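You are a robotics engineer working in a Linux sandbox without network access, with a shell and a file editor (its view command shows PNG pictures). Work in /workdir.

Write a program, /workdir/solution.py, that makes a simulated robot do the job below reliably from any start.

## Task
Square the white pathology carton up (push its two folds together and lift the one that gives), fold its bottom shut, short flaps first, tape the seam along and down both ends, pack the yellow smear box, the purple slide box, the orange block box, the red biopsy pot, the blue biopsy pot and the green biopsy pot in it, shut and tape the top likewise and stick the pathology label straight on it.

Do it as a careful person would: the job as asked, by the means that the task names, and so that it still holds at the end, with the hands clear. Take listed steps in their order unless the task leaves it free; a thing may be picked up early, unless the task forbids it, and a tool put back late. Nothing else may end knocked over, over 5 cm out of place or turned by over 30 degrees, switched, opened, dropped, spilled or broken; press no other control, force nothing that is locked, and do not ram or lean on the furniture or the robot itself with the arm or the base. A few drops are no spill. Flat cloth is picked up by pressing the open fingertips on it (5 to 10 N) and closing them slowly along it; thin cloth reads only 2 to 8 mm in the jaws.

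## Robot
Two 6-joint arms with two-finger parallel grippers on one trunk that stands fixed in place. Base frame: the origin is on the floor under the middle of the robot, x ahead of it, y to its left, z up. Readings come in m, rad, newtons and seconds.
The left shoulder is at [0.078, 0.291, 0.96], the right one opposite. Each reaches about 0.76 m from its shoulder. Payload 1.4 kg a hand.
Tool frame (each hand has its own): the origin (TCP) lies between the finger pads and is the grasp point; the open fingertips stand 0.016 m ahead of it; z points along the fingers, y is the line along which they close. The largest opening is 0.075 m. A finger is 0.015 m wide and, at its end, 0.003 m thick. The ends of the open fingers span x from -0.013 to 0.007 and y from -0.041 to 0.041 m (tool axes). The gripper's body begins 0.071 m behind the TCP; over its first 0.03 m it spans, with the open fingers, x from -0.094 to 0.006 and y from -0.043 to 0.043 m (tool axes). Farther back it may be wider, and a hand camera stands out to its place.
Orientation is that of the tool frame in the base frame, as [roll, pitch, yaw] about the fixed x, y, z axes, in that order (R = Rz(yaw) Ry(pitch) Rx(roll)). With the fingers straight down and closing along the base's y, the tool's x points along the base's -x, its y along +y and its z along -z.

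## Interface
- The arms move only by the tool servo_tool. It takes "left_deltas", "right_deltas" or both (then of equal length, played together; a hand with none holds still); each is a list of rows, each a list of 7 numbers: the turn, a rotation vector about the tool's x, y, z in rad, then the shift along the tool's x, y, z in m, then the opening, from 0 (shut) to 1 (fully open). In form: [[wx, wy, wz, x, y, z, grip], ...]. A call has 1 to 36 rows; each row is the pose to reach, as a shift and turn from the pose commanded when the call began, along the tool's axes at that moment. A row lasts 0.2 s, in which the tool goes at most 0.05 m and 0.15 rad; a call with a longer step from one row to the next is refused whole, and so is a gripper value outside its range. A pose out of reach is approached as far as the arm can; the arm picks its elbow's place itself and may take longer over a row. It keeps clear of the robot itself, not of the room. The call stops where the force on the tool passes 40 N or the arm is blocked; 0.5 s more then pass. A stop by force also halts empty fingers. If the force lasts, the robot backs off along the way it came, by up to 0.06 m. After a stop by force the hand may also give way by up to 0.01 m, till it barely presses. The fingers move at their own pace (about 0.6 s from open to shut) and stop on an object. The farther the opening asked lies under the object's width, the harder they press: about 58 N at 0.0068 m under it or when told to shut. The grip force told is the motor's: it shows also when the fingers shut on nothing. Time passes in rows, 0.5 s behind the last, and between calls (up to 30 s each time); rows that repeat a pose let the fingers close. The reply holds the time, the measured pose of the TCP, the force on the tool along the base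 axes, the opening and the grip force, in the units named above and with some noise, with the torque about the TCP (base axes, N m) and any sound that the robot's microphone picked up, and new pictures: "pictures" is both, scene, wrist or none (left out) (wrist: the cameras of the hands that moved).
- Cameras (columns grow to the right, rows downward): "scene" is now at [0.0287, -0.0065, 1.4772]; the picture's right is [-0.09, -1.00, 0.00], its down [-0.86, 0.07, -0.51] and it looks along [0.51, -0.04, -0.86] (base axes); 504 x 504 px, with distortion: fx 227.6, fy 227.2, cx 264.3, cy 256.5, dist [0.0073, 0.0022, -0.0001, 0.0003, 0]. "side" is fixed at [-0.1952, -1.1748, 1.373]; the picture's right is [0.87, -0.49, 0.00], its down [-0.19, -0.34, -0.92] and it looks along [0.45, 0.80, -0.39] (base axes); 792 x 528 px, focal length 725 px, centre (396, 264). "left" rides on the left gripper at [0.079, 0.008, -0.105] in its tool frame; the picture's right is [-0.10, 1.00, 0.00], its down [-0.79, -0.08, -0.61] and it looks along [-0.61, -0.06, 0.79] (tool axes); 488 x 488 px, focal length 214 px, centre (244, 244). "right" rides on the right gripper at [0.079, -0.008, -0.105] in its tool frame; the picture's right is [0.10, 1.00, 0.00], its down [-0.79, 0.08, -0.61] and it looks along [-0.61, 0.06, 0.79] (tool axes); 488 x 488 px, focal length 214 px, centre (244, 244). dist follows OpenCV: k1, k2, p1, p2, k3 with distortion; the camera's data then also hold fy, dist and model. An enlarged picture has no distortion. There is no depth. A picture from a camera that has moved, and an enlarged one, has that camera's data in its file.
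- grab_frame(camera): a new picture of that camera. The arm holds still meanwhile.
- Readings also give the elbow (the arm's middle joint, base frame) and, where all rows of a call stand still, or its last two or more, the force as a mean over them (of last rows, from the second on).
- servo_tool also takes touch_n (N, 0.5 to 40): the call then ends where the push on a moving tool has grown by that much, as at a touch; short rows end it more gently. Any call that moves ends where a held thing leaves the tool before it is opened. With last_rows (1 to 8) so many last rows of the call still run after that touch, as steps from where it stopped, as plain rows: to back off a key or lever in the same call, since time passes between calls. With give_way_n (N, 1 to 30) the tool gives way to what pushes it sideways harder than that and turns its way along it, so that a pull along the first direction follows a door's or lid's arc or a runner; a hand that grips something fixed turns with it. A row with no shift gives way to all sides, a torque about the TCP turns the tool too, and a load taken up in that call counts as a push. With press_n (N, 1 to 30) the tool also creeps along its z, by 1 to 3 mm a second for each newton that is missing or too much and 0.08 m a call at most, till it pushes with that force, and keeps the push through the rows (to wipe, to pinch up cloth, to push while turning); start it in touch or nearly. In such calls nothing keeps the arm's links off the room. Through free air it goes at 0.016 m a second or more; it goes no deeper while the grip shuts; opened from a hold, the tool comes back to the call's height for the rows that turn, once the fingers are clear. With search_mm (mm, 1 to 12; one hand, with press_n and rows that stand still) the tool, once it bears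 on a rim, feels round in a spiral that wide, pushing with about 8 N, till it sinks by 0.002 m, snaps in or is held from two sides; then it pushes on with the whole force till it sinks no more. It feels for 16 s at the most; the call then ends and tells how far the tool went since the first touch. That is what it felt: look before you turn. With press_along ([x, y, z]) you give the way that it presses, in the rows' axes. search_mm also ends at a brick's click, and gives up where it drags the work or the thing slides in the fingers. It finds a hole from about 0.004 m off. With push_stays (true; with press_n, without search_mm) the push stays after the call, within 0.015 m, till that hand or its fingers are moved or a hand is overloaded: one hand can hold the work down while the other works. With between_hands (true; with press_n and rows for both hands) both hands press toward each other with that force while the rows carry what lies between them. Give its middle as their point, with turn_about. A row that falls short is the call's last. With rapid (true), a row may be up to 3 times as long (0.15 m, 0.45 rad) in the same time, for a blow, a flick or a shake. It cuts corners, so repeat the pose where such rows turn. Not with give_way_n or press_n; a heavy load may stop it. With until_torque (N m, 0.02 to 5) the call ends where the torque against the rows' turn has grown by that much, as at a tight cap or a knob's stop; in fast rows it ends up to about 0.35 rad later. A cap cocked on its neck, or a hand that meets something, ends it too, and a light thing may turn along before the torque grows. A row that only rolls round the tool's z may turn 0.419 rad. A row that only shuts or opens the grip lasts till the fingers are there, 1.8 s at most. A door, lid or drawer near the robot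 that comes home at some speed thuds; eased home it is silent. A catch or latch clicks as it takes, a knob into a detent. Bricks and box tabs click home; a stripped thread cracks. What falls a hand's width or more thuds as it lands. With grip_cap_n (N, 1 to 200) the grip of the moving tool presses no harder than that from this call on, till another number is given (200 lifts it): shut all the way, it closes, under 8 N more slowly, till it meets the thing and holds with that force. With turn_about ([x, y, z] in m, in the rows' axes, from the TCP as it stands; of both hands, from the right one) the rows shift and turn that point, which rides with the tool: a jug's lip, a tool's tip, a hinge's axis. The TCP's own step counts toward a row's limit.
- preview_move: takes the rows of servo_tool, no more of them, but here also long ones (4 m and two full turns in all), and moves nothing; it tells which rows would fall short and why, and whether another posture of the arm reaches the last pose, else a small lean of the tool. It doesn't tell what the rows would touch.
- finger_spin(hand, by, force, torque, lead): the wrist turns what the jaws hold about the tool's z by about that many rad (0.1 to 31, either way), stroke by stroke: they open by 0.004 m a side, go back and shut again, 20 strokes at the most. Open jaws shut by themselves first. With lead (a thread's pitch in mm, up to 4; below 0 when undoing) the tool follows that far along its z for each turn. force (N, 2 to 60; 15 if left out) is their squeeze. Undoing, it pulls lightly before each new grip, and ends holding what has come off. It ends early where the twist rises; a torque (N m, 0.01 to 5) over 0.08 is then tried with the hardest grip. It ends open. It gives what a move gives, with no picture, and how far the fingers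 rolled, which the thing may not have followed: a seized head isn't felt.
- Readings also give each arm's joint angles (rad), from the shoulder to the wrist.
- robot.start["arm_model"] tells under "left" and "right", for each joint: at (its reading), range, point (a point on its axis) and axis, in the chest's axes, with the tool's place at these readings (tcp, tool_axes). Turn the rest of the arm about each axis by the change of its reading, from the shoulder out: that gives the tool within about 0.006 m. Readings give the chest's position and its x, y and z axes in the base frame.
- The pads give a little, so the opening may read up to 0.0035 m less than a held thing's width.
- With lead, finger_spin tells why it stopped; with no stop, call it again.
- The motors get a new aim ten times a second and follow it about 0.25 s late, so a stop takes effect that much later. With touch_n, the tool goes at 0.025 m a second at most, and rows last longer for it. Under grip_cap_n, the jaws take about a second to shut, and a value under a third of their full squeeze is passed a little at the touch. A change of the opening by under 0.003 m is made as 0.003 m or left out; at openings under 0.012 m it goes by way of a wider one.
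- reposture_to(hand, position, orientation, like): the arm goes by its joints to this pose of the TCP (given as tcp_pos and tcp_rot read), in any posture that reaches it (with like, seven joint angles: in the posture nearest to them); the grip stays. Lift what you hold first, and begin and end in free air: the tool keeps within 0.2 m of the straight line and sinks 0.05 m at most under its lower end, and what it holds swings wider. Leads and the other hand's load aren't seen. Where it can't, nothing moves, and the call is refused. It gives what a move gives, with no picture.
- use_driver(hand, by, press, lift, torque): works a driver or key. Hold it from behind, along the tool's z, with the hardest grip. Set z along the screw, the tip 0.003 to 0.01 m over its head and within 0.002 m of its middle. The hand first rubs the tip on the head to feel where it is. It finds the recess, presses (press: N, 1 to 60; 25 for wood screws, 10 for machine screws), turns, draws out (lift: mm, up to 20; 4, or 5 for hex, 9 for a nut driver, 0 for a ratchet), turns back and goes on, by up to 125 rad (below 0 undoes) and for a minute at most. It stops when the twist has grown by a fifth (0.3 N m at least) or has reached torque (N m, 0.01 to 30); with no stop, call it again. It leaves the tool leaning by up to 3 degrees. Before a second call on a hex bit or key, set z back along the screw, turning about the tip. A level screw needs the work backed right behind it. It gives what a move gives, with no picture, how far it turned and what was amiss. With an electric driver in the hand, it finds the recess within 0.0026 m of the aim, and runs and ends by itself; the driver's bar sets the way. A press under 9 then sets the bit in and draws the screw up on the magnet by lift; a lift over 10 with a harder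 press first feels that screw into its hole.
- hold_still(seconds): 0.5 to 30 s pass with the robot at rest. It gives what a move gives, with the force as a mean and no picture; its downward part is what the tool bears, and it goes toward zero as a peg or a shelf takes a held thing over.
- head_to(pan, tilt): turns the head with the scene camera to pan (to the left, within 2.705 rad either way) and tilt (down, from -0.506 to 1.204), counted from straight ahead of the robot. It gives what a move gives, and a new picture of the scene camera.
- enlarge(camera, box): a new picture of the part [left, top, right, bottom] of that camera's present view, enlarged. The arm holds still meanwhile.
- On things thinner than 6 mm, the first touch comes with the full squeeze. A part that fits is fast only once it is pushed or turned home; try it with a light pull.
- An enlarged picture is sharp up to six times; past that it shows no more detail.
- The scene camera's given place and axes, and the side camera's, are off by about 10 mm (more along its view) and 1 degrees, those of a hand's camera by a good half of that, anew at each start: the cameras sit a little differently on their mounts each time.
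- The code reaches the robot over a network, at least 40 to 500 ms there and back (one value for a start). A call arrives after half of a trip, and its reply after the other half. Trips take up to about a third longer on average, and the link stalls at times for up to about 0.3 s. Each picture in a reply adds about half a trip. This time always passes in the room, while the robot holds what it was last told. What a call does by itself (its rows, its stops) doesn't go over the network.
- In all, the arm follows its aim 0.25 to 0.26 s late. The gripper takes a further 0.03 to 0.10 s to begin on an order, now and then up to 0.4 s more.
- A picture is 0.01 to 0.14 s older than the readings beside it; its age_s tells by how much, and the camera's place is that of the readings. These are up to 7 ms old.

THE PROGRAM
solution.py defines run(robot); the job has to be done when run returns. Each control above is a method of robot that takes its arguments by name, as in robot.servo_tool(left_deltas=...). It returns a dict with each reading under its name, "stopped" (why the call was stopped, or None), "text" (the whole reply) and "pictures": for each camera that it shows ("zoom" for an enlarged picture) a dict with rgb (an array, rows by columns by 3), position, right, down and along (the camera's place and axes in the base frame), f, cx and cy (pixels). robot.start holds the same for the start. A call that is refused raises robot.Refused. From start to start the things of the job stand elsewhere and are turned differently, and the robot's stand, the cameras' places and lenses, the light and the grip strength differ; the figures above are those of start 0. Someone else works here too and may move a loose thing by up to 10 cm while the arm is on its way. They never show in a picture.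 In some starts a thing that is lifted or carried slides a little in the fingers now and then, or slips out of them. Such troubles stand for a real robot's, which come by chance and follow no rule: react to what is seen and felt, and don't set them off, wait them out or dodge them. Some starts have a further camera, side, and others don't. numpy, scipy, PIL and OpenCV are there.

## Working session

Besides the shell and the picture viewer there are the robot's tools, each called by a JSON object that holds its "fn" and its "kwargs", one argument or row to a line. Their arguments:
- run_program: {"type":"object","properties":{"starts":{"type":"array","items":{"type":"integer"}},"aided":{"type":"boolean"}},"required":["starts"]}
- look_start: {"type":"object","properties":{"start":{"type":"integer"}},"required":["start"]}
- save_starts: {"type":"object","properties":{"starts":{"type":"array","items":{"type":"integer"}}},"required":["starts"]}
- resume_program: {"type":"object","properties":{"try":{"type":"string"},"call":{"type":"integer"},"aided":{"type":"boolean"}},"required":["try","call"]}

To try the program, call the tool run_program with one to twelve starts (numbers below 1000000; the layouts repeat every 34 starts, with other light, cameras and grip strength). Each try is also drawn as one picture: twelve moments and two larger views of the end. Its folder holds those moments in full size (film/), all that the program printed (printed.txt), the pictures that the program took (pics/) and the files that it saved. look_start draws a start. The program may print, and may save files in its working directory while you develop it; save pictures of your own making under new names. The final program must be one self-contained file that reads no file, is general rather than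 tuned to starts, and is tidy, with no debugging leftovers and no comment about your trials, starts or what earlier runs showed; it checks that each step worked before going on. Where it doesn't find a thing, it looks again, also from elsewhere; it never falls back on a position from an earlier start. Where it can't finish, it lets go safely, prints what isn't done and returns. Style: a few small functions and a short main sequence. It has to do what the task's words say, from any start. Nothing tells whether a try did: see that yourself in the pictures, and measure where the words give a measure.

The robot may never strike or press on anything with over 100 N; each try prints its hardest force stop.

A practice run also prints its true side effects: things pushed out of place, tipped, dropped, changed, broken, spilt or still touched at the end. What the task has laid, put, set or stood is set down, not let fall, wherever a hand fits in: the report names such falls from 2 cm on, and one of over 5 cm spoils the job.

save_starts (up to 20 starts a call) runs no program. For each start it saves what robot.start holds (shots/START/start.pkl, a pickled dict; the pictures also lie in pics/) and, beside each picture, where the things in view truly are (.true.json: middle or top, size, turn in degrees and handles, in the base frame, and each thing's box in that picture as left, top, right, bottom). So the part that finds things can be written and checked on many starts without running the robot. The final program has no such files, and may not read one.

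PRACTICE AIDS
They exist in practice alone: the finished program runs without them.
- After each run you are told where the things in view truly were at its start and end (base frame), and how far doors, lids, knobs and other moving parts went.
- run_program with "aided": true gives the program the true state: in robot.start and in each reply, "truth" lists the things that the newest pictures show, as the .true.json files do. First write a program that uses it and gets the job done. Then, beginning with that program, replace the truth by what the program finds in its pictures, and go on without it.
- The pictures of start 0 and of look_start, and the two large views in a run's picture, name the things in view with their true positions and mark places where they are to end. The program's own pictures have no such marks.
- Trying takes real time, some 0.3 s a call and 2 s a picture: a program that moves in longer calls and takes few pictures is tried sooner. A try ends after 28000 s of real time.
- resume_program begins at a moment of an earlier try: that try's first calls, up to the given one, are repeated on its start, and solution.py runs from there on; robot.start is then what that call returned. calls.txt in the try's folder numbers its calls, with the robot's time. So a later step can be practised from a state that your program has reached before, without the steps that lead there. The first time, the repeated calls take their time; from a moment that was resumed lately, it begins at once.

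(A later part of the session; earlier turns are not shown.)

View /workdir/v/a.png

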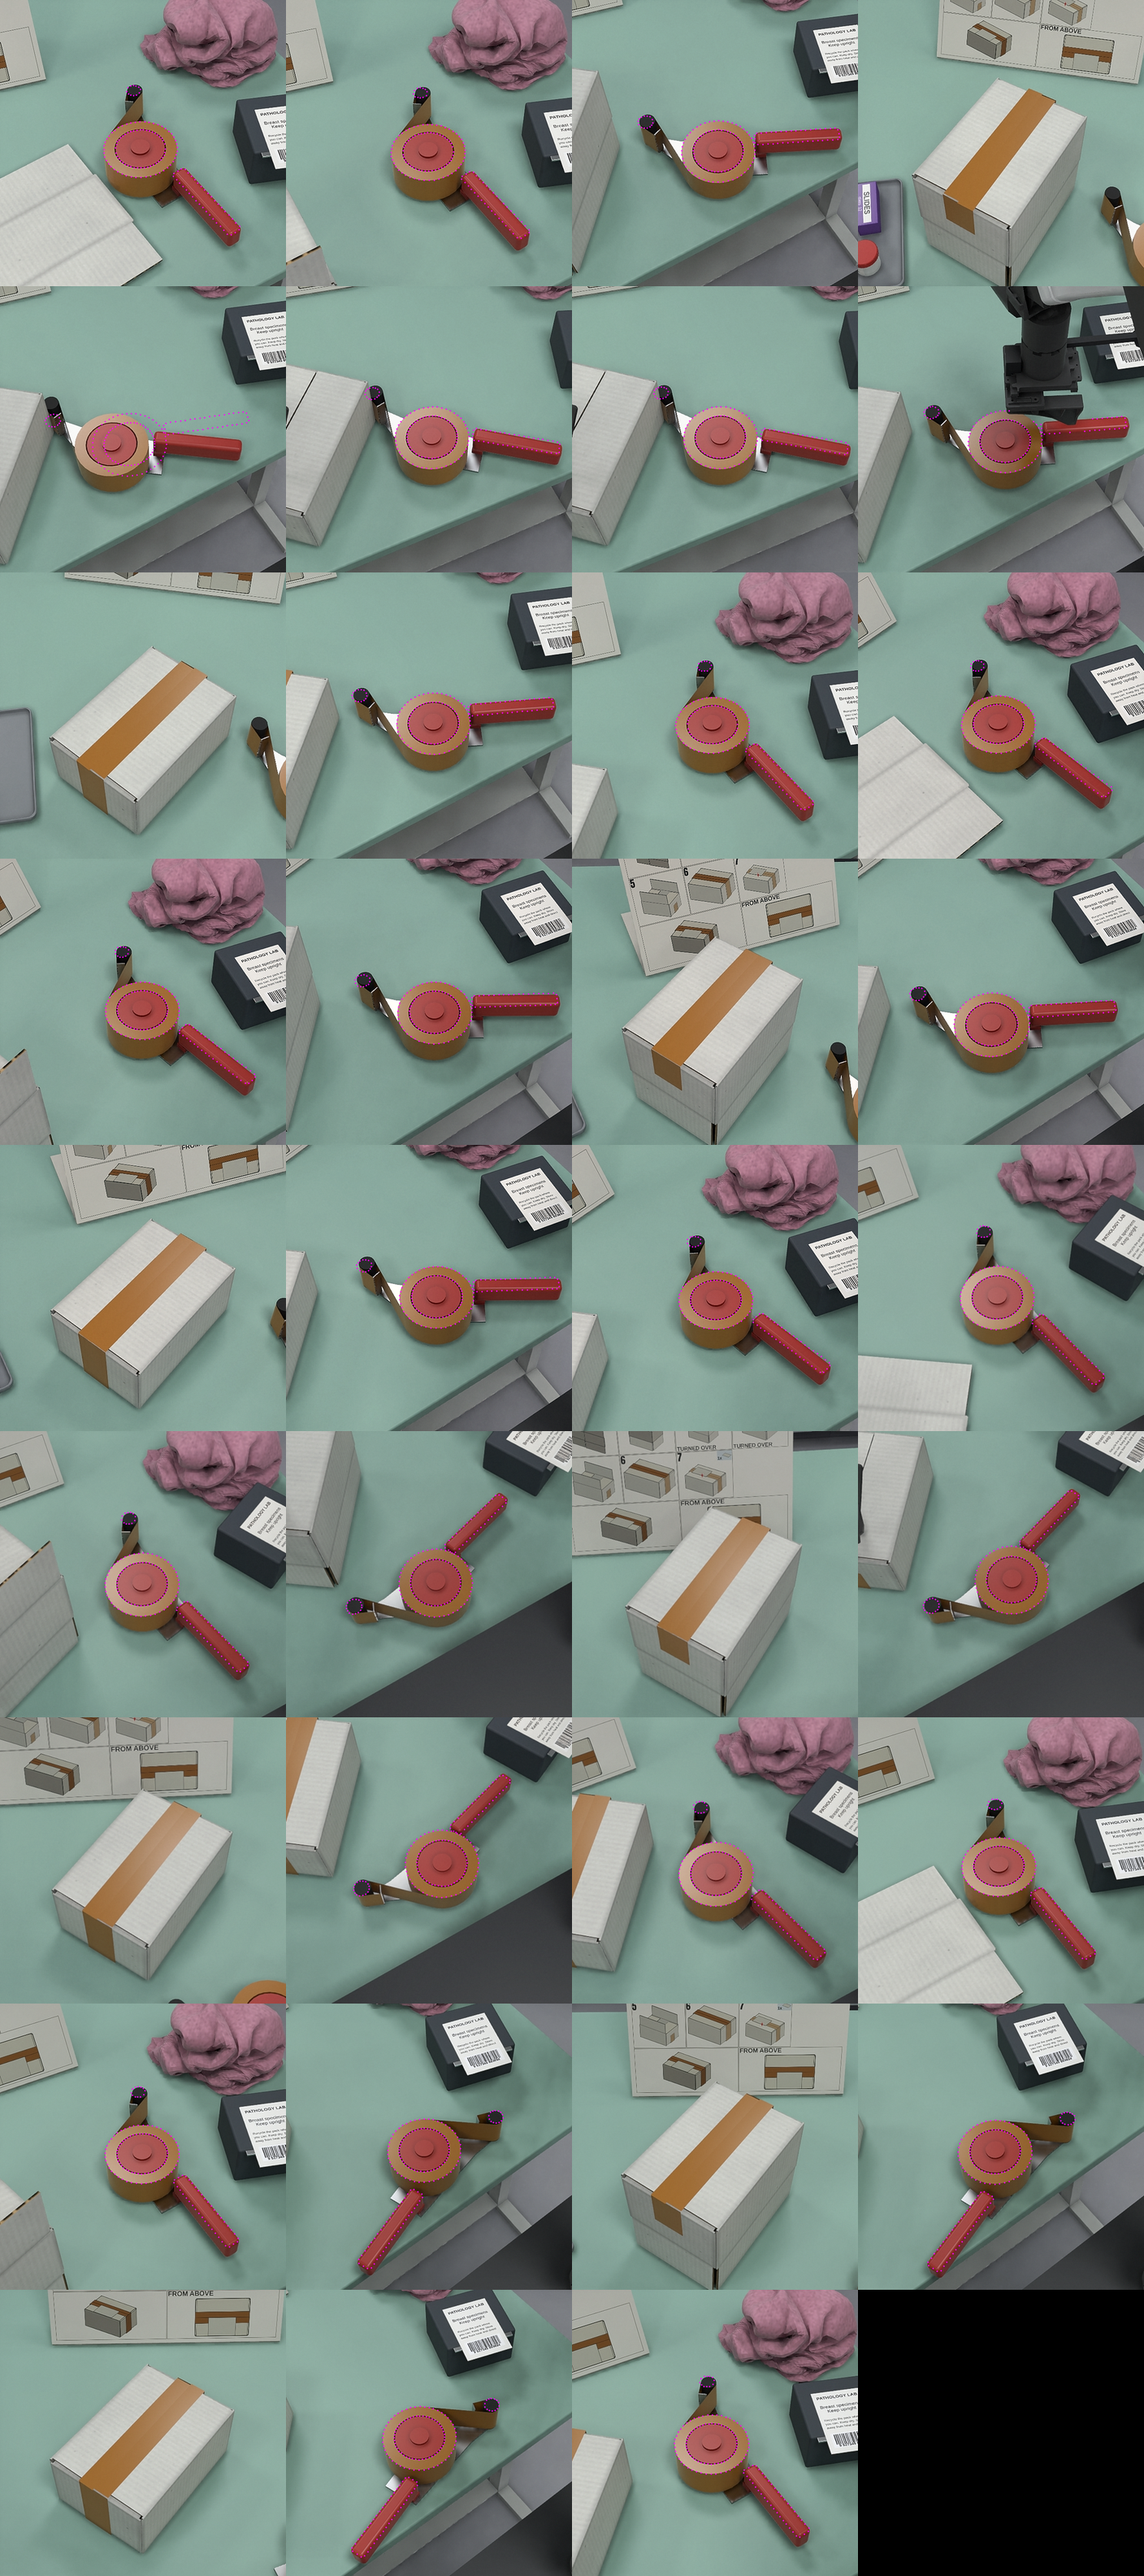

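```bash
cd /workdir && for s in 2 26 28; do echo "## $s"; grep -A12 -E "== gunturn" runs/109_start$s/log.txt | grep -v "fit " | cut -c1-200; done; grep -B3 -A4 "RETRY 1183" runs/109_start28/log.txt | cut -c1-220; grep " longs " runs/109_start2/trace.txt | grep -E "fold_lon|pinch" | sed -n '3,30p' | cut -c1-135; grep -E "\[left|\[right" runs/109_start*/log.txt | cut -c1-150 | sed 's/runs.109_//'
```

```text
## 2
== gunturn 371
   way 7 left [1, 1, 48]
   NOTE 409 longs ['stopped in row 6 (left hand): the held thing left the tool; the commanded pose is now the measured one']
   64 84  bbf=61 bw=88 fbf=0 lbf=89 ltf=0 lw=92 rbf=86 [0.459, -0.092, 0.866] -40.0 89
   67 84  bbf=25 bw=91 fbf=79 lbf=89 ltf=0 lw=89 rbf=89 [0.462, -0.086, 0.866] -37.0 90 l[3 7 0]
   RETRY 436 longs fold_lon:1513 the long flaps do not stay down
   NOTE 440 longs ['left hand out of reach, approached as far as the arm can: row 2 (row 2: joint 4 at its end (1 is at the shoulder); short by 0.019 m and 0.035 rad)']
   72 84  bbf=81 bw=89 fbf=44 lbf=89 ltf=0 lw=91 rbf=89 [0.462, -0.09, 0.868] -38.0 90 l[-3 -6 1] r[-1 2 -4]

== longs 472
   77 held  bbf=90 bw=90 fbf=90 lbf=90 ltf=0 lw=90 rbf=90 [0.458, -0.088, 0.866] -39.0 90 l[-6 2 -8] r[-1 2 -7]
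## 26
== gunturn 306
   way 7 left [1, 1, 48]
   NOTE 340 longs ['stopped in row 9 (left hand): the held thing left the tool; the commanded pose is now the measured one']
   53 84  bbf=72 bw=88 fbf=-1 lbf=89 ltf=0 lw=92 rbf=88 [0.459, -0.107, 0.867] -36.0 89
   56 84  bbf=28 bw=91 fbf=80 lbf=89 ltf=0 lw=89 rbf=89 [0.463, -0.095, 0.866] -35.0 90 l[3 6 2] r[-1 -3 1]
   RETRY 367 longs fold_lon:1513 the long flaps do not stay down
   NOTE 371 longs ['left hand out of reach, approached as far as the arm can: row 2 (row 2: joint 4 at its end (1 is at the shoulder); short by 0.004 m and 0.0 rad)']
   61 84  bbf=81 bw=90 fbf=44 lbf=89 ltf=0 lw=90 rbf=89 [0.46, -0.103, 0.866] -35.0 90 l[-1 1 1]

== longs 404
   66 held  bbf=89 bw=90 fbf=90 lbf=90 ltf=0 lw=90 rbf=90 [0.457, -0.102, 0.866] -36.0 90 l[-4 4 -8]
## 28
== gunturn 462
   way 7 left [1, 1, 48]
   NOTE 502 longs ['stopped in row 20 (left hand): the held thing left the tool; the commanded pose is now the measured one']
   69 84  bbf=81 bw=88 fbf=-1 lbf=90 ltf=-1 lw=92 rbf=89 [0.499, -0.087, 0.869] -27.0 89
   72 84  bbf=34 bw=91 fbf=80 lbf=89 ltf=-1 lw=89 rbf=89 [0.487, -0.077, 0.866] -30.0 90 l[-5 4 0] r[-7 8 -2]
   RETRY 528 longs fold_lon:1513 the long flaps do not stay down
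   NOTE 532 longs ['left hand out of reach, approached as far as the arm can: row 2 (row 2: joint 4 at its end (1 is at the shoulder); short by 0.005 m and 0.0 rad)']
   way 7 left [1, 1, 48]
   80 84  bbf=81 bw=88 fbf=44 lbf=89 ltf=-1 lw=92 rbf=89 [0.476, -0.076, 0.869] -37.0 90 l[4 -4 4] r[3 2 -1]

== longs 576
   85 held  bbf=90 bw=89 fbf=90 lbf=90 ltf=-1 lw=91 rbf=90 [0.471, -0.074, 0.866] -37.0 90 l[-7 1 -11] r[3 3 0]
   fit 200 carton2 0.65/332 [529 -16 63 8 32 78 0 72] bbf=90 btf=12 bw=90 ftf=-1 rbf=90 rtf=78 rw=90
   203 84  btf=10 fbf=90 ftf=17 ltf=80 rbf=90 rtf=80 rw=90 [0.525, -0.1, 0.837] 154.0 108 l[24 3 73] r[-2 2 -3]
   fit 204 carton2 0.52/360 [555 -29 62 -7 24 74 42 73] 
   RETRY 1183 longs2 fold_lon:1513 the long flaps do not stay down
   way 7 left [1, 1, 48]
   212 84  bbf=90 btf=80 bw=92 ftf=4 rbf=90 rtf=89 rw=88 [0.47, -0.076, 0.793] 143.0 90 l[1 4 2] r[1 -2 4]
   215 84  btf=45 bw=91 fbf=90 ftf=80 rbf=90 rtf=89 rw=89 [0.47, -0.073, 0.793] 141.0 90 l[0 0 2] r[-2 2 -3]

382 longs pinch:1435 l[472 118 1012]e[2 1 3]F[0 0 0]w38 q[25 40 126 104 99 -87][0 0 -1 1 0 0] 
383 longs pinch:1435 l[469 117 1006]e[-1 0 -4]F[0 0 0]w38 q[25 39 129 102 98 -86][0 0 2 -1 0 1] 
384 longs pinch:1435 l[473 117 1014]e[2 0 5]F[0 0 0]w38 q[25 39 126 104 99 -88][0 0 -1 0 0 -1] 
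385 longs pinch:1435 l[469 118 1007]e[-1 1 -3]F[0 0 0]w38 q[25 39 128 103 99 -87][0 0 1 0 0 0] 
386 longs pinch:1436 l[484 79 964]e[0 -1 -1]F[0 0 0]w38 q[33 48 134 85 102 -78][0 1 -1 1 0 0] 
387 longs pinch:1437 l[484 79 962]e[0 -1 -3]F[0 0 0]w3 q[33 48 134 84 103 -77][0 1 -1 0 0 1] 
395 longs pinch:1435 l[434 131 981]e[0 2 -1]F[0 0 0]w38 q[28 -16 242 -29 121 -17][-1 0 0 0 -1 0] 
398 longs pinch:1435 l[436 131 984]e[2 2 1]F[0 0 0]w38 q[28 -16 242 -30 122 -17][0 0 0 -1 0 0] 
399 longs pinch:1435 l[435 129 983]e[1 0 1]F[0 0 0]w38 q[29 -16 242 -29 122 -17][0 0 0 -1 0 0] 
400 longs pinch:1436 l[480 95 963]e[0 0 1]F[0 0 0]w38 q[35 8 227 -41 128 -14][0 0 0 -1 0 0] 
401 longs pinch:1437 l[482 94 969]e[3 -2 7]F[0 0 0]w3 q[35 9 226 -41 128 -13][0 0 -1 -1 0 1] 
402 longs fold_lon:1489 r[487 -104 1056]e[-8 -77 39]F[0 0 0]w75 q[36 49 93 123 132 -35][-13 -11 0 15 0 1] 
403 longs fold_lon:1489 r[493 -30 1013]e[-1 -3 -4]F[0 0 0]w75 q[49 60 94 108 132 -36][0 0 2 0 0 0] 
404 longs fold_lon:1490 r[493 -28 952]e[-2 -1 0]F[0 0 0]w75 q[49 55 126 79 132 -36][0 -1 1 0 0 0] 
405 longs fold_lon:1491 r[494 -26 953]e[-1 1 1]F[0 0 0]w75 q[49 55 126 79 131 -36][0 0 0 0 0 0] 
406 longs fold_lon:1492 r[501 -13 927]e[7 14 28]F[0 0 0]w75 q[49 56 139 58 128 -36][1 -2 -4 -1 -3 0] 
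407 longs fold_lon:1494 l[469 82 966]e[9 12 17]F[0 0 -4]w14 q[65 13 242 -73 185 -70][-3 -2 -1 -2 2 8] 
408 longs fold_lon:1496 r[514 -102 1049]e[1 -1 2]F[0 0 0]w75 q[32 61 77 126 123 -51][0 0 0 0 0 0] 
409 longs fold_lon:1498 l[456 58 938]e[3 -2 16]F[0 0 -6]w4 q[77 29 245 -93 197 -108][-4 -13 -2 15 -9 38] 
411 longs fold_lon:1500 l[462 69 951]e[2 -1 2]F[0 0 0]w3 q[68 15 241 -69 184 -79][0 0 -1 1 1 -1] 
414 longs fold_lon:1485 r[280 -568 987]e[26 8 2]F[0 0 0]w75 q[-87 18 154 120 155 -2][7 3 -4 0 -2 -4] 
415 longs fold_lon:1485 r[255 -575 985]e[1 1 -1]F[0 0 0]w75 q[-93 15 158 119 157 2][1 0 1 -1 0 0] 
418 longs pinch:1435 l[338 -1 977]e[-4 0 -5]F[0 0 0]w38 q[91 -19 243 -25 180 3][1 1 -2 5 1 -2] 
421 longs pinch:1435 l[340 -3 979]e[-3 -1 -3]F[0 0 0]w38 q[91 -19 243 -26 180 3][1 0 -2 4 1 -2] 
422 longs pinch:1435 l[343 -3 984]e[1 -1 2]F[0 0 0]w38 q[90 -19 243 -29 179 5][0 0 -1 1 0 1] 
423 longs pinch:1435 l[343 -1 981]e[1 0 -2]F[0 0 0]w38 q[89 -19 244 -30 179 5][0 0 0 -1 -1 0] 
424 longs pinch:1435 l[344 -2 982]e[1 0 0]F[0 0 0]w38 q[89 -19 244 -30 179 4][0 0 0 0 0 0] 
425 longs pinch:1436 l[388 -35 962]e[0 1 0]F[0 0 0]w38 q[85 7 230 -43 175 3][0 0 1 -1 0 -1] 
```

```bash
cd /workdir && ls && wc -l src/*.py && cat src/e_pack.py
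```

```text
__pycache__
body.py
build.sh
cnt
collect.py
conf.json
dev.py
dry.sh
e1.py
e2.py
e3.py
e4.py
e5.py
e6.py
ed.py
fake
go.sh
h.py
kin.py
lay.py
main.py
merge.sh
mkfake.py
mot.py
off.py
old_src12
old_src13
old_src14
old_src7
old_src8
pics
rect.py
resume.txt
runs
s1.py
s10.py
s11.py
s12.py
s13.py
s2.py
s3.py
s4.py
s5.py
s6.py
s7.py
s8.py
s9.py
safe_104.py
sheet.sh
sheetn.sh
shots
solution.py
src
start0
t1.py
t10.py
t11.py
t12.py
t13.py
t14.py
t15.py
t16.py
t17.py
t18.py
t19.py
t2.py
t20.py
t21.py
t22.py
t23.py
t24.py
t25.py
t26.py
t27.py
t28.py
t29.py
t3.py
t30.py
t31.py
t32.py
t33.py
t4.py
t5.py
t6.py
t7.py
t8.py
t9.py
tools_m.py
use.sh
v
vt.py
   479 src/a_motion.py
   150 src/b_eyes.py
   521 src/b_scene.py
   455 src/c_job.py
   198 src/d_tape.py
    98 src/e_pack.py
    82 src/f_label.py
    49 src/y_job.py
     4 src/z_main.py
  2036 total


# ---------------------------------------------------------------- the contents

PAD = np.array([-0.005, 0, 0.004])
# For each thing: its place in the carton (u, v), the hand's pitch and tilt there, and how far ahead of its middle it is held.
BERTHS = {'yellow smear box': (0.034, -0.025, 11, 13, 0.029), 'purple slide box': (-0.034, -0.025, 11, -13, 0.029),
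          'orange block box': (0.032, -0.074, 38, 13, 0), 'red biopsy pot': (-0.033, -0.072, 37, -12, 0),
          'blue biopsy pot': (0.033, -0.071, 36, 12, 0), 'green biopsy pot': (-0.033, -0.071, 36, -12, 0)}


def item_grasp(bot, item, name):
    """The left hand's pose on a thing, with room round the hand and as near as can be to the pitch that it will have in the carton."""
    (length, width, _), (*_, pitch, _, ahead) = ITEMS[name][1], BERTHS[name]
    angles, tilts = (np.arange(0, 360, 20), [0]) if length == width else ([0, 180], [-24, -12, 0, 12, 24])
    best = -0.1, None
    for angle, more, tilt in sorted(grid(angles, [-20, -10, 0, 10, 20, 27, 34], tilts), key=lambda way: np.hypot(*way[1:])):
        way, cost = Pose(item.top, angle + item.angle * (length > width), item.top[2]), (more ** 2 + tilt ** 2) / 30000
        p, R = way.at(ahead, 0, -0.004), lean(way.U, way.V, pitch + more, tilt)
        if 0.015 - cost > best[0]:
            best = max(best, (bot.leeway('left', [(p, R), (p + 0.06 * Z, R)], (width + 0.022) / 0.075, [name]) - cost, p, R), key=lambda grasp: grasp[0])
    if best[1] is None:
        raise Trouble(f'the {name} is out of reach')
    dev('more', name, best)
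    return best[1:]


def take_item(bot, scene, name):
    arm, size = bot.arm['left'], ITEMS[name][1]

    def over(item):
        p, R = item_grasp(bot, item, name)
        return {'left': (p + 0.05 * Z, R, (size[1] + 0.022) / 0.075)}

    arm.tip = PAD
    item = approach(bot, lambda: scene.find_item(name), over,
                    lambda: scene.close_up('left', lambda values: item_wire(values, size), scene.items[name]), scene.items[name])
    bot.go('left', arm.goal - 0.05 * Z, speed=0.06)
    bot.settle('left')
    bot.go('left', grip=0, rest=7, grip_cap_n=10)
    dev('peek', 'gripped', arm.at, 0.3)
    corners = item.spread(grid(*[[0.012 - s / 2, s / 2 - 0.012] for s in size[:2]], [0.012 - size[2]]))
    arm.take(0.4, NO_PUSH, np.column_stack([(corners - arm.p) @ arm.R, [0.013] * 4]))
    bot.things.pop(name, None)
    if arm.holds(size[1]):
        bot.go('left', arm.goal + 0.06 * Z)
    if not arm.holds(size[1]):
        raise Trouble(f'the {name} is not in the hand')


def put_item(bot, scene, name):
    """Lower the held thing down the middle of the carton, lean it toward its place and set it down."""
    arm, (_, width, height), (u, v, pitch, tilt, _) = bot.arm['left'], ITEMS[name][1], BERTHS[name]
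    low = (height - 0.004) * cosd(tilt) + width / 2 * sind(abs(tilt))

    def way_down(box):
        steps = [(0, -0.065, 0.24, 38, 0), (0, -0.065, 0.15, 38, 0), (0, min(v, -0.052), 0.1, max(pitch + 6, 33), 0),
                 (0.6 * u, min(v, -0.04), 0.056, max(pitch + 6, 27), 0.7 * tilt), (u, v, low, pitch, tilt)]
        return [(box.at(u, v, z - 0.096), lean(-box.V, box.U, pitch, tilt), None) for u, v, z, pitch, tilt in steps]

    way = way_down(approach(bot, scene.find_box, lambda box: {'left': way_down(box)[0]}, lambda: scene.box_close_up('left')))
    for part in (way[1:3], way[3:4]):
        bot.move({'left': part}, speed=0.08, spin=0.4)
        bot.settle('left', within=0.003, tries=1)
    bot.move({'left': way[4:]}, speed=0.04, spin=0.3)
    dev('peek', 'low', arm.at, 0.3, 'left')
    if not arm.holds(width):
        raise Trouble(f'the {name} has slipped out of the hand')
    arm.drop()
    bot.go('left', grip=(width + 0.009) / 0.075, rest=4, grip_cap_n=200)
    bot.move({'left': [(arm.goal - 0.02 * arm.R[:, 2],), way[2], *way[1::-1]]}, speed=0.1)


def lies_inside(bot, scene, name):
    """Look down into the carton for a thing."""
    box, arm = scene.find_box(), bot.arm['left']
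    arm.tip = PAD
    poses = [(box.at(0, 0.035 + 0.003 * pitch, 0.115), lean(-box.V, box.U, pitch)) for pitch in (0, 8, 16, 24)]
    bot.travel('left', *next((pose for pose in poses if arm.reaches(pose)), poses[-1]), 1)
    view, floor = scene.hand_view('left'), box.spread(grid(np.linspace(-0.065, 0.065, 27), np.linspace(-0.1, 0.1, 41), [-0.08]))
    count = hued(view.sample(view.rgb, view.project(floor[view.shows(floor)])), ITEMS[name][0], 11, 0.4).sum()
    dev('inside', view, floor, count)
    return count > 6


def pack(bot, scene, name):
    bot.park('right')
    if not (bot.tries and lies_inside(bot, scene, name)):
        take_item(bot, scene, name)
        put_item(bot, scene, name)
        if not lies_inside(bot, scene, name):
            raise Trouble(f'the {name} is not in the carton')


def swap_ends(bot, scene):
    """The hand reaches only the middle and one end of the carton's floor, so the carton is turned until its ends change places."""
    shift_box(bot, scene, FOLDING.moved(0.02, 0, 0, 85), 0.05)
    scene.expect_box(scene.box.moved(0, 0, 0, -180))
```

```bash
cd /workdir && cat src/a_motion.py
```

```text
"""Squares a flat carton up, shuts and tapes its bottom, packs it, shuts and tapes its top and labels it."""
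import contextlib
import copy

import cv2
import numpy as np
from scipy.optimize import least_squares
from scipy.spatial.transform import Rotation

HANDS = ('left', 'right')
ENDS = (('left', 1), ('right', -1))
TABLE = 0.74
Z = np.array([0., 0., 1.])
NO_PUSH = np.zeros(3)


class Trouble(Exception):
    """A step did not work."""


class Unseen(Trouble):
    """A thing is not seen, or not as it should be."""


class NoWay(Trouble):
    """A hand cannot get to a pose."""


class Stopped(Trouble):
    """The robot has cut a move short."""


# ---------------------------------------------------------------- geometry

def sind(a):
    return np.sin(np.radians(a))


def cosd(a):
    return np.cos(np.radians(a))


def unit(v):
    return np.asarray(v, float) / np.linalg.norm(v)


def bearing(v):
    return np.degrees(np.arctan2(v[1], v[0]))


def wrap(a, period=360):
    return (a + period / 2) % period - period / 2


def turn(v):
    return Rotation.from_rotvec(v).as_matrix()


def turn_of(R):
    return Rotation.from_matrix(R).as_rotvec()


def yawed(a):
    return turn(np.radians(a) * Z)


def frame(z, x):
    z = unit(z)
    x = unit(x - z * (x @ z))
    return np.column_stack([x, np.cross(z, x), z])


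def lean(ahead, side, pitch, tilt=0):
    """Tool frame that points down, pitched toward ahead and tilted toward side, with its camera behind."""
    return frame(sind(pitch) * ahead + cosd(pitch) * (sind(tilt) * side - cosd(tilt) * Z), -ahead)


def beads(*segments):
    """Spheres (x, y, z, radius) along segments (start, end, radius)."""
    rows = [np.r_[p, r] for a, b, r in segments
            for p in np.linspace(a, b, 2 + int(np.linalg.norm(np.subtract(b, a)) / max(r, 0.012)))]
    return np.array(rows).reshape(-1, 4)


def distance(points, block):
    """Signed distance of points from a block (centre, axes, half sizes)."""
    centre, axes, half = block
    d = np.abs((points - centre) @ axes) - half
    return np.linalg.norm(np.maximum(d, 0), axis=-1) + np.minimum(d.max(-1), 0)


# ---------------------------------------------------------------- arms

class Chain:
    """Kinematics of one arm."""
    USED = [0, 1, 3, 4, 5, 6]
    SHY = np.array([1, 1, 14, 1, 1, 1])  # A straight elbow does not bend again.

    def __init__(self, start, name):
        model, chest = start['arm_model'][name], np.array(start['chest position'])
        self.zero = np.array(model['at'])[self.USED]
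        self.low, self.high = np.array(model['range'])[self.USED].T
        self.points = np.array(model['point'])[self.USED] + chest
        self.axes = np.array([unit(a) for a in np.array(model['axis'])[self.USED]])
        self.cross = np.array([np.cross(np.eye(3), a) for a in self.axes])
        self.tcp = np.array(model['tcp']) + chest
        self.tool = Rotation.from_matrix(np.array(model['tool_axes']).T).as_matrix()

    def links(self, q):
        """Tool place and frame, joint places and joint axes, for one posture or many."""
        d = (np.asarray(q) - self.zero)[..., None, None]
        turns = np.eye(3) + np.sin(d) * self.cross + (1 - np.cos(d)) * (self.cross @ self.cross)
        R, t = np.broadcast_to(np.eye(3), d.shape[:-3] + (3, 3)), 0
        points, axes = [], []
        for k, (p, a) in enumerate(zip(self.points, self.axes)):
            points.append(R @ p + t)
            axes.append(R @ a)
            R = R @ turns[..., k, :, :]
            t = points[-1] - R @ p
        return R @ self.tcp + t, R @ self.tool, np.stack(points, -2), np.stack(axes, -2)

    def pose(self, q):
        return self.links(q)[:2]

    def jacobian(self, q):
        p, _, points, axes = self.links(q)
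        return np.vstack([np.cross(axes, p - points).T, axes.T])

    def near(self, p, R, q, rounds=40, tip=NO_PUSH, margin=0):
        """The posture next to q that comes nearest to a pose of the tip, and by how much it misses; the turn gives way first."""
        low, high = self.low + margin * self.SHY, self.high - margin
        for _ in range(rounds):
            p0, R0, points, axes = self.links(q)
            p0 = p0 + R0 @ tip
            miss = np.r_[p - p0, 0.03 * turn_of(R @ R0.T)]
            J = np.vstack([np.cross(axes, p0 - points).T, 0.03 * axes.T])
            for _ in range(3):
                step = J.T @ np.linalg.solve(J @ J.T + 2e-5 * np.eye(6), miss)
                free = np.where(step > 0, q < high, q > low) | (step == 0)
                if free.all():
                    break
                J *= free
            q = np.clip(q + step * 0.4 / max(0.4, np.abs(step).max()), low, high)
            if np.abs(step).max() < 1e-4:
                break
        return q, np.linalg.norm(miss)

    def solve(self, p, R, tip=NO_PUSH, most=1e-4):
        """A posture for a pose of the tip, or None."""
        facing = np.radians(bearing(p - R @ (tip + [0.044, 0, 0.15]) - self.points[0])) * self.axes[0][2]
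        found = []
        for roll in (0, -1.6, 1.6):
            found.append(self.near(p, R, np.array([facing, 0.4, 1.4, 0.6, 1.57, roll]), 25, tip, 0.04))
            if found[-1][1] < 1e-4:
                break
        q, miss = min(found, key=lambda result: result[1])
        return q if miss < most else None

    def slack(self, q):
        return np.minimum(q - self.low, self.high - q).min()


class Arm:
    """One arm: where its tip is wanted, how hard it is to push, and the command that makes the soft joints do so.
    told is the arm as its readings and commands have it; chain is the arm with the offsets of its joints and its base."""
    MISS = 0.008
    STIFFNESS = np.array([80., 80., 80., 10., 10., 10.])
    FRICTION, DRAG = np.array([[0.0045, 0.0078, 0.006, 0.0195, 0.0195, 0.016], [0.001, 0.002, 0.0023, 0.0057, 0.004, 0.004]])
    SAG = np.array([0, -0.0038, -0.0036, 0, 0, 0])
    PALM = beads(*[((x, -0.028, -0.086), (x, 0.028, -0.086), 0.017) for x in (-0.079, -0.044, -0.009)],
                 ((-0.044, 0, -0.125), (-0.044, 0, -0.17), 0.036),
                 ((0.085, 0, -0.108), (0.085, 0, -0.108), 0.022), ((0.085, 0, -0.108), (-0.01, 0, -0.14), 0.008))
    FINGER = beads(((0.004, 0.001, 0.014), (0.002, 0.007, -0.015), 0.003), ((0.002, 0.007, -0.015), (-0.004, 0.015, -0.06), 0.009),
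                   ((-0.011, 0.001, 0.014), (-0.036, 0.005, -0.017), 0.003), ((-0.036, 0.005, -0.017), (-0.083, 0.008, -0.056), 0.006),
                   ((-0.02, 0.015, -0.035), (-0.055, 0.015, -0.058), 0.01))

    def __init__(self, name, start):
        self.name = name
        self.told, self.chain = Chain(start, name), Chain(start, name)
        self.grip = 1.0
        self.tip = np.zeros(3)
        self.read(start)
        self.sent = self.reading
        self.restart()
        self.drop()

    def read(self, reply):
        self.reading = np.array(reply[self.name + '_tcp_pos']), Rotation.from_euler('xyz', reply[self.name + '_tcp_rot']).as_matrix()
        self.q = self.told.near(*self.reading, np.array(reply[self.name + '_joint angles'])[Chain.USED], 5)[0]
        self.pos, self.rot = self.chain.pose(self.q)
        self.width = reply[self.name + '_gripper_width']

    def restart(self):
        self.p, self.R = self.pos, self.rot
        self.wanted = self.turned = self.q
        self.push = NO_PUSH
        self.way, self.bend, self.trim, self.friction = np.zeros((4, 6))

    def correct(self, offsets, shift):
        self.chain.zero, self.chain.points, self.chain.tcp = self.told.zero - offsets, self.told.points + shift, self.told.tcp + shift
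        (self.pos, self.rot), (self.p, self.R) = self.chain.pose(self.q), self.chain.pose(self.wanted)

    def take(self, weight, centre, shape):
        self.weight, self.centre, self.cargo = weight, np.asarray(centre, float), shape
        self.source, self.span = (self.p, self.R), self.width

    def drop(self):
        self.take(0.0, NO_PUSH, beads())

    @contextlib.contextmanager
    def bare(self):
        """Leave what the hand holds out of its body for a while."""
        cargo, self.cargo = self.cargo, beads()
        try:
            yield
        finally:
            self.cargo = cargo

    @property
    def at(self):
        return self.pos + self.rot @ self.tip

    @property
    def goal(self):
        return self.p + self.R @ self.tip

    def holds(self, width):
        return abs(self.width - width) < 0.006

    def error(self):
        return np.linalg.norm(self.at - self.goal) + 0.1 * np.linalg.norm(turn_of(self.rot @ self.R.T))

    def posture(self, p, R, most=1e-4):
        return self.chain.solve(p, R, self.tip, most)

    def reaches(self, *poses):
        return all(self.posture(*pose[:2]) is not None for pose in poses)

    def softness(self, way):
        """How far the tool's command has to lead for each newton that the tip pushes this way."""
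        J = self.chain.jacobian(self.wanted)
        return np.linalg.norm(J[:3] @ (J.T @ np.r_[way, np.cross(self.R @ self.tip, way)] / self.STIFFNESS))

    def lead(self):
        return self.way * self.friction + self.bend

    def command(self):
        asked = np.clip(self.wanted + self.lead() + self.trim, self.chain.low + 0.028 * Chain.SHY, self.chain.high - 0.01)
        return (*self.told.pose(asked), self.grip)

    def aim(self, q, grip, push):
        """The joints give under the push and the load, and their friction grows with all that they bear."""
        self.p, self.R, points, axes = self.chain.links(q)
        self.wanted, self.grip, self.push = q, grip, push

        def torque(place, force, joints=6):
            return (np.cross(place - points, force) * axes).sum(1) * (np.arange(6) < joints)

        pushing, lifting = torque(self.goal, push), torque(self.p + self.R @ self.centre, self.weight * Z)
        own = (torque(points[1:3].mean(0), 15 * Z, 2) + torque(points[2:4].mean(0), 12 * Z, 3) + torque(points[4], 6 * Z, 4)
               + torque(self.p - self.R @ [0.03, 0, 0.1], 8 * Z))
        self.bend = (pushing + lifting) / self.STIFFNESS + self.SAG
        self.friction = self.FRICTION + self.DRAG * np.abs(pushing + lifting + own)
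        urge = q + 0.15 * pushing / self.STIFFNESS
        turns = np.abs(urge - self.turned) > 0.0015
        self.way = np.where(turns, np.sign(urge - self.turned), self.way)
        self.turned = np.where(turns | ((urge - self.turned) * self.way > 0), urge, self.turned)
        return self.command()

    def reach(self, p, R, grip, push):
        q, miss = self.chain.near(p, R, self.wanted, tip=self.tip, margin=0.04)
        dev('miss', self.name, miss)
        if miss > self.MISS:
            raise NoWay(f'the {self.name} hand cannot reach {np.round(p, 3)}')
        return self.aim(q, grip, push)

    def learn(self, normal=None):
        """Trim the command by what is left of the error; in touch with a face, take the face's place as felt."""
        if normal is not None:
            self.p = self.p + normal * ((self.at - self.goal) @ normal)
            before, self.wanted = self.wanted, self.chain.near(self.p, self.R, self.wanted)[0]
            self.turned = self.turned + self.wanted - before
        error = self.wanted - self.q
        self.trim = self.trim + error * np.where(error * self.way > 0, 0.9, 0.4)
        self.way = np.where(np.abs(error) > 0.003, np.sign(error), self.way)
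        return self.command()

    def body(self, q, grip=None):
        """Centres and radii of spheres that cover the hand, its load and the arm; the upper arm's come last."""
        p, R, points, _ = self.chain.links(q)
        finger = self.FINGER + [0, 0.0375 * (self.grip if grip is None else grip), 0, 0]
        hand = np.vstack([finger, finger * [1, -1, 1, 1], self.PALM, self.cargo])
        centres, radii = [p[..., None, :] + hand[:, :3] @ np.swapaxes(R, -1, -2)], [hand[:, 3]]
        for k, count, radius in ((3, 3, 0.046), (2, 7, 0.042), (1, 6, 0.04)):
            t = np.linspace(0, 1, count)[:, None]
            centres.append(points[..., k + 1, None, :] * (1 - t) + points[..., k, None, :] * t)
            radii.append(np.full(count, radius))
        return np.concatenate(centres, -2), np.concatenate(radii)


class Bot:
    """Both arms, and the things that their free moves go round."""

    def __init__(self, robot):
        self.robot, self.last, self.tries = robot, robot.start, 0
        self.arm = {h: Arm(h, robot.start) for h in HANDS}
        level = np.eye(3)
        self.things = {'table': ([0.7, 0, TABLE - 0.1], level, [0.53, 1.2, 0.1]),
                       'platform': ([0.0426, 0, 0.819], level, [0.1216, 0.4354, 0.035]),
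                       'mast': ([-0.02, 0, 1.2], level, [0.07, 0.07, 0.4]), 'head': ([0, 0, 1.5], level, [0.13, 0.13, 0.13])}

    def call(self, name, **arguments):
        try:
            reply = getattr(self.robot, name)(**arguments)
        except self.robot.Refused as refusal:
            raise Trouble(str(refusal)) from refusal
        if 'left_tcp_pos' in reply:
            self.last = reply
            for arm in self.arm.values():
                arm.read(reply)
        return reply

    def heard(self, sound):
        return any(line.startswith('heard') and sound in line for line in self.last['text'].split('\n'))

    def play(self, rows, **options):
        """Send rows of commanded poses (p, R, grip), in as many calls as they need."""
        done, total = 0, max(map(len, rows.values()))
        while done < total:
            deltas = {}
            for h, poses in rows.items():
                p0, R0 = self.arm[h].sent
                deltas[h] = np.array([[*turn_of(R0.T @ R), *(R0.T @ (p - p0)), g] for p, R, g in poses[done:done + 36]])
            n = min(1 + np.argmax(np.r_[np.linalg.norm(d[:-1, :3], axis=1) > 1.8, True]) for d in deltas.values())
            reply = self.call('servo_tool', rapid=True, **{h + '_deltas': d[:n].tolist() for h, d in deltas.items()}, **options)
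            done += n
            for h in rows:
                arm = self.arm[h]
                arm.sent = arm.told.pose(arm.q + arm.lead()) if f'{h} hand out of reach' in reply['text'] else rows[h][done - 1][:2]
            if reply['stopped']:
                self.after_stop(rows)
                raise Stopped(reply['stopped'])

    def after_stop(self, moved):
        """A stop makes both hands' commands their measured poses; a hand that was only holding takes up its push again."""
        for h, arm in self.arm.items():
            arm.sent = arm.reading
            if h in moved or not arm.push.any():
                arm.restart()
        for h, arm in self.arm.items():
            if arm.push.any():
                push, arm.push = arm.push, NO_PUSH
                self.go(h, push=push)

    def move(self, paths, speed=0.15, spin=0.6, rest=1, **options):
        """paths: hand -> waypoints (p, R, grip, push), None or left out for unchanged, passed in step by the hands."""
        rows, arms = {h: [] for h in paths}, {h: copy.copy(self.arm[h]) for h in paths}
        for k in range(max(map(len, paths.values()))):
            legs, n = {}, 1
            for h, way in paths.items():
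                arm = arms[h]
                now = (arm.goal, arm.R, arm.grip, arm.push)
                p, R, grip, push = [a if b is None else b for a, b in zip(now, (*way[min(k, len(way) - 1)], None, None, None))]
                legs[h] = now, p - now[0], turn_of(arm.R.T @ R), grip, push - arm.push
                n = max(n, *(np.linalg.norm(legs[h][i]) / most for i, most in ((1, 0.2 * speed), (2, 0.2 * spin), (4, 2))))
            n = int(np.ceil(n - 1e-6))
            for h, (now, shift, twist, grip, more) in legs.items():
                rows[h] += [arms[h].reach(now[0] + shift * t, now[1] @ turn(twist * t), grip, now[3] + more * t)
                            for t in np.arange(1, n + 1) / n]
        for h in paths:
            vars(self.arm[h]).update(vars(arms[h]))
        self.play({h: r + r[-1:] * rest for h, r in rows.items()}, **options)

    def go(self, h, p=None, R=None, grip=None, push=None, **options):
        self.move({h: [(p, R, grip, push)]}, **options)

    def both(self, steps, **options):
        self.move({h: [step[h] for step in steps] for h in steps[0]}, **options)

    def use(self, tip):
        for arm in self.arm.values():
            arm.tip = tip

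    def settle(self, *hands, within=0.002, tries=2):
        for _ in range(tries):
            off = [h for h in hands or HANDS if self.arm[h].error() > within]
            if any(self.arm[h].error() > 0.07 for h in off):
                raise Trouble('a hand is held up')
            if off:
                self.play({h: [self.arm[h].learn()] * 2 for h in off})

    def track(self, steps, speed=0.05, within=0.004, most=8):
        """Pass the steps one by one; what a tip falls short by is added to its push, up to most newtons."""
        extra = {h: NO_PUSH for h in steps[0]}
        for step in steps:
            for _ in range(3):
                self.move({h: [(p, R, g, push + extra[h])] for h, (p, R, g, push) in step.items()}, speed=speed, rest=0)
                short = {h: self.arm[h].goal - self.arm[h].at for h in step}
                for h in step:
                    more = extra[h] + 180 * short[h]
                    extra[h] = more * most / max(np.linalg.norm(more), most)
                if max(map(np.linalg.norm, short.values())) < within:
                    break

    def clearance(self, h, q, grip=None, but=()):
        """The least gap between an arm in these postures and the things, the other arm and its own shoulder."""
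        arm, other = self.arm[h], self.arm[HANDS[h == 'left']]
        centres, radii = arm.body(q, grip)
        gaps = [(distance(centres, block) - radii)[..., :-6].min(-1) for name, block in self.things.items() if name not in but]
        for mine, places, sizes in ((slice(None), *other.body(other.wanted)),
                                    (slice(-16), arm.chain.points[1] - np.outer([0, 0.05, 0.1], Z), 0.035)):
            squares = (centres[..., mine, :] ** 2).sum(-1)[..., None] + (places ** 2).sum(-1) - 2 * centres[..., mine, :] @ places.T
            gaps.append((np.sqrt(np.abs(squares)) - radii[mine, None] - sizes).min((-1, -2)) - 0.015)
        return np.min(gaps, axis=0)

    def leeway(self, h, poses, grip=None, but=()):
        """The least gap round a hand at these poses, less a little where it can hardly reach them; -1 where it cannot."""
        arm = self.arm[h]
        postures = [arm.posture(*pose[:2]) for pose in poses]
        if any(q is None for q in postures):
            return -1
        return min(0.015, self.clearance(h, np.array(postures), grip, ('table', *but)).min()) - 0.05 * max(0, 0.3 - min(map(arm.chain.slack, postures)))

    def route(self, h, goal, grip, but):
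        """Postures from the present one to the goal, by way of two others where the straight way is not clear."""
        arm, chance = self.arm[h], np.random.default_rng(0)
        ends = np.array([arm.wanted, goal])
        room = self.clearance(h, ends, grip, but)

        def judged(middle):
            corners = np.vstack([ends[0], middle, ends[1]])
            way = np.vstack([np.linspace(a, b, 2 + int(np.abs(b - a).max() / 0.04))[1:] for a, b in zip(corners, corners[1:])])
            wanted = np.min([np.abs(way - q).max(1) * 0.06 + r - 0.004 for q, r in zip(ends, room)], axis=0).clip(None, 0.03)
            lack = (wanted - self.clearance(h, way, grip, but)).clip(0)
            cost = 80 * np.linalg.norm(lack) + np.linalg.norm(np.diff(corners, axis=0), axis=1).sum()
            return cost, (lack / np.maximum(wanted, 0.006)).max(), middle, way

        def raised(up, back):
            return np.array([arm.chain.near(p + up * Z - back * R[:, 2], R, q, 8)[0] for q, p, R in zip(ends, *arm.chain.pose(ends))])

        best = judged(np.linspace(*ends, 4)[1:3])
        if best[1] > 0.1:
            best = min([best] + [judged(raised(up, back)) for up in (0, 0.04, 0.08, 0.14) for back in (0, 0.05)], key=lambda way: way[0])
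        for k in range(500):
            if best[1] < 0.1 + k / 1000:
                return best[3]
            trial = best[2] + chance.normal(0, chance.choice([0.04, 0.1, 0.25]), 6) * chance.choice([[1, 0], [0, 1], [1, 1]])[:, None]
            best = min(best, judged(np.clip(trial, arm.chain.low + 0.05 * Chain.SHY, arm.chain.high - 0.08)), key=lambda way: way[0])
        raise NoWay(f'the {h} hand finds no free way')

    def travel(self, h, p, R, grip=None, speed=0.35, but=()):
        """Move a hand's tip through free air to a pose."""
        arm = self.arm[h]
        grip = arm.grip if grip is None else grip
        goal = arm.posture(p, R, arm.MISS)
        if goal is None:
            raise NoWay(f'the {h} hand cannot reach {np.round(p, 3)}')
        dev('miss', h, 0.03 * np.linalg.norm(turn_of(R.T @ arm.chain.pose(goal)[1])))
        self.settle(h, within=0.014)
        arm.trim = np.zeros(6)
        way = np.vstack([arm.wanted, self.route(h, goal, max(grip, arm.grip), but)])
        places, frames = arm.chain.pose(way)
        twists = Rotation.from_matrix(frames[1:] @ frames[:-1].transpose(0, 2, 1)).magnitude()
        lengths = np.max([np.linalg.norm(np.diff(places, axis=0), axis=1), 0.28 * twists, 0.28 * np.abs(np.diff(way, axis=0)).max(1)], axis=0)
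        along = np.r_[0, np.cumsum(lengths + 1e-6)]
        n = 2 + int(1.3 * along[-1] / (0.2 * speed))
        t = np.arange(1, n + 1) / n
        marks = along[-1] * (0.5 * t + 0.25 * (1 - np.cos(np.pi * t)))
        rows = [arm.aim(q, grip, NO_PUSH) for q in np.column_stack([np.interp(marks, along, joint) for joint in way.T])]
        self.play({h: rows + rows[-1:]})

    def park(self, *hands):
        """Put hands aside, out of the head camera's view of the table; if none are named, those that are free."""
        for h, side in ENDS:
            arm, out = self.arm[h], yawed(55 * side)
            place = np.array([0.25, 0.57 * side, 1.0])
            if (h in hands or not (hands or arm.weight or arm.push.any())) and np.linalg.norm(arm.p - place) > 0.01:
                R = lean(out[:, 0], out[:, 1], 15)
                self.travel(h, place + R @ arm.tip, R)
```

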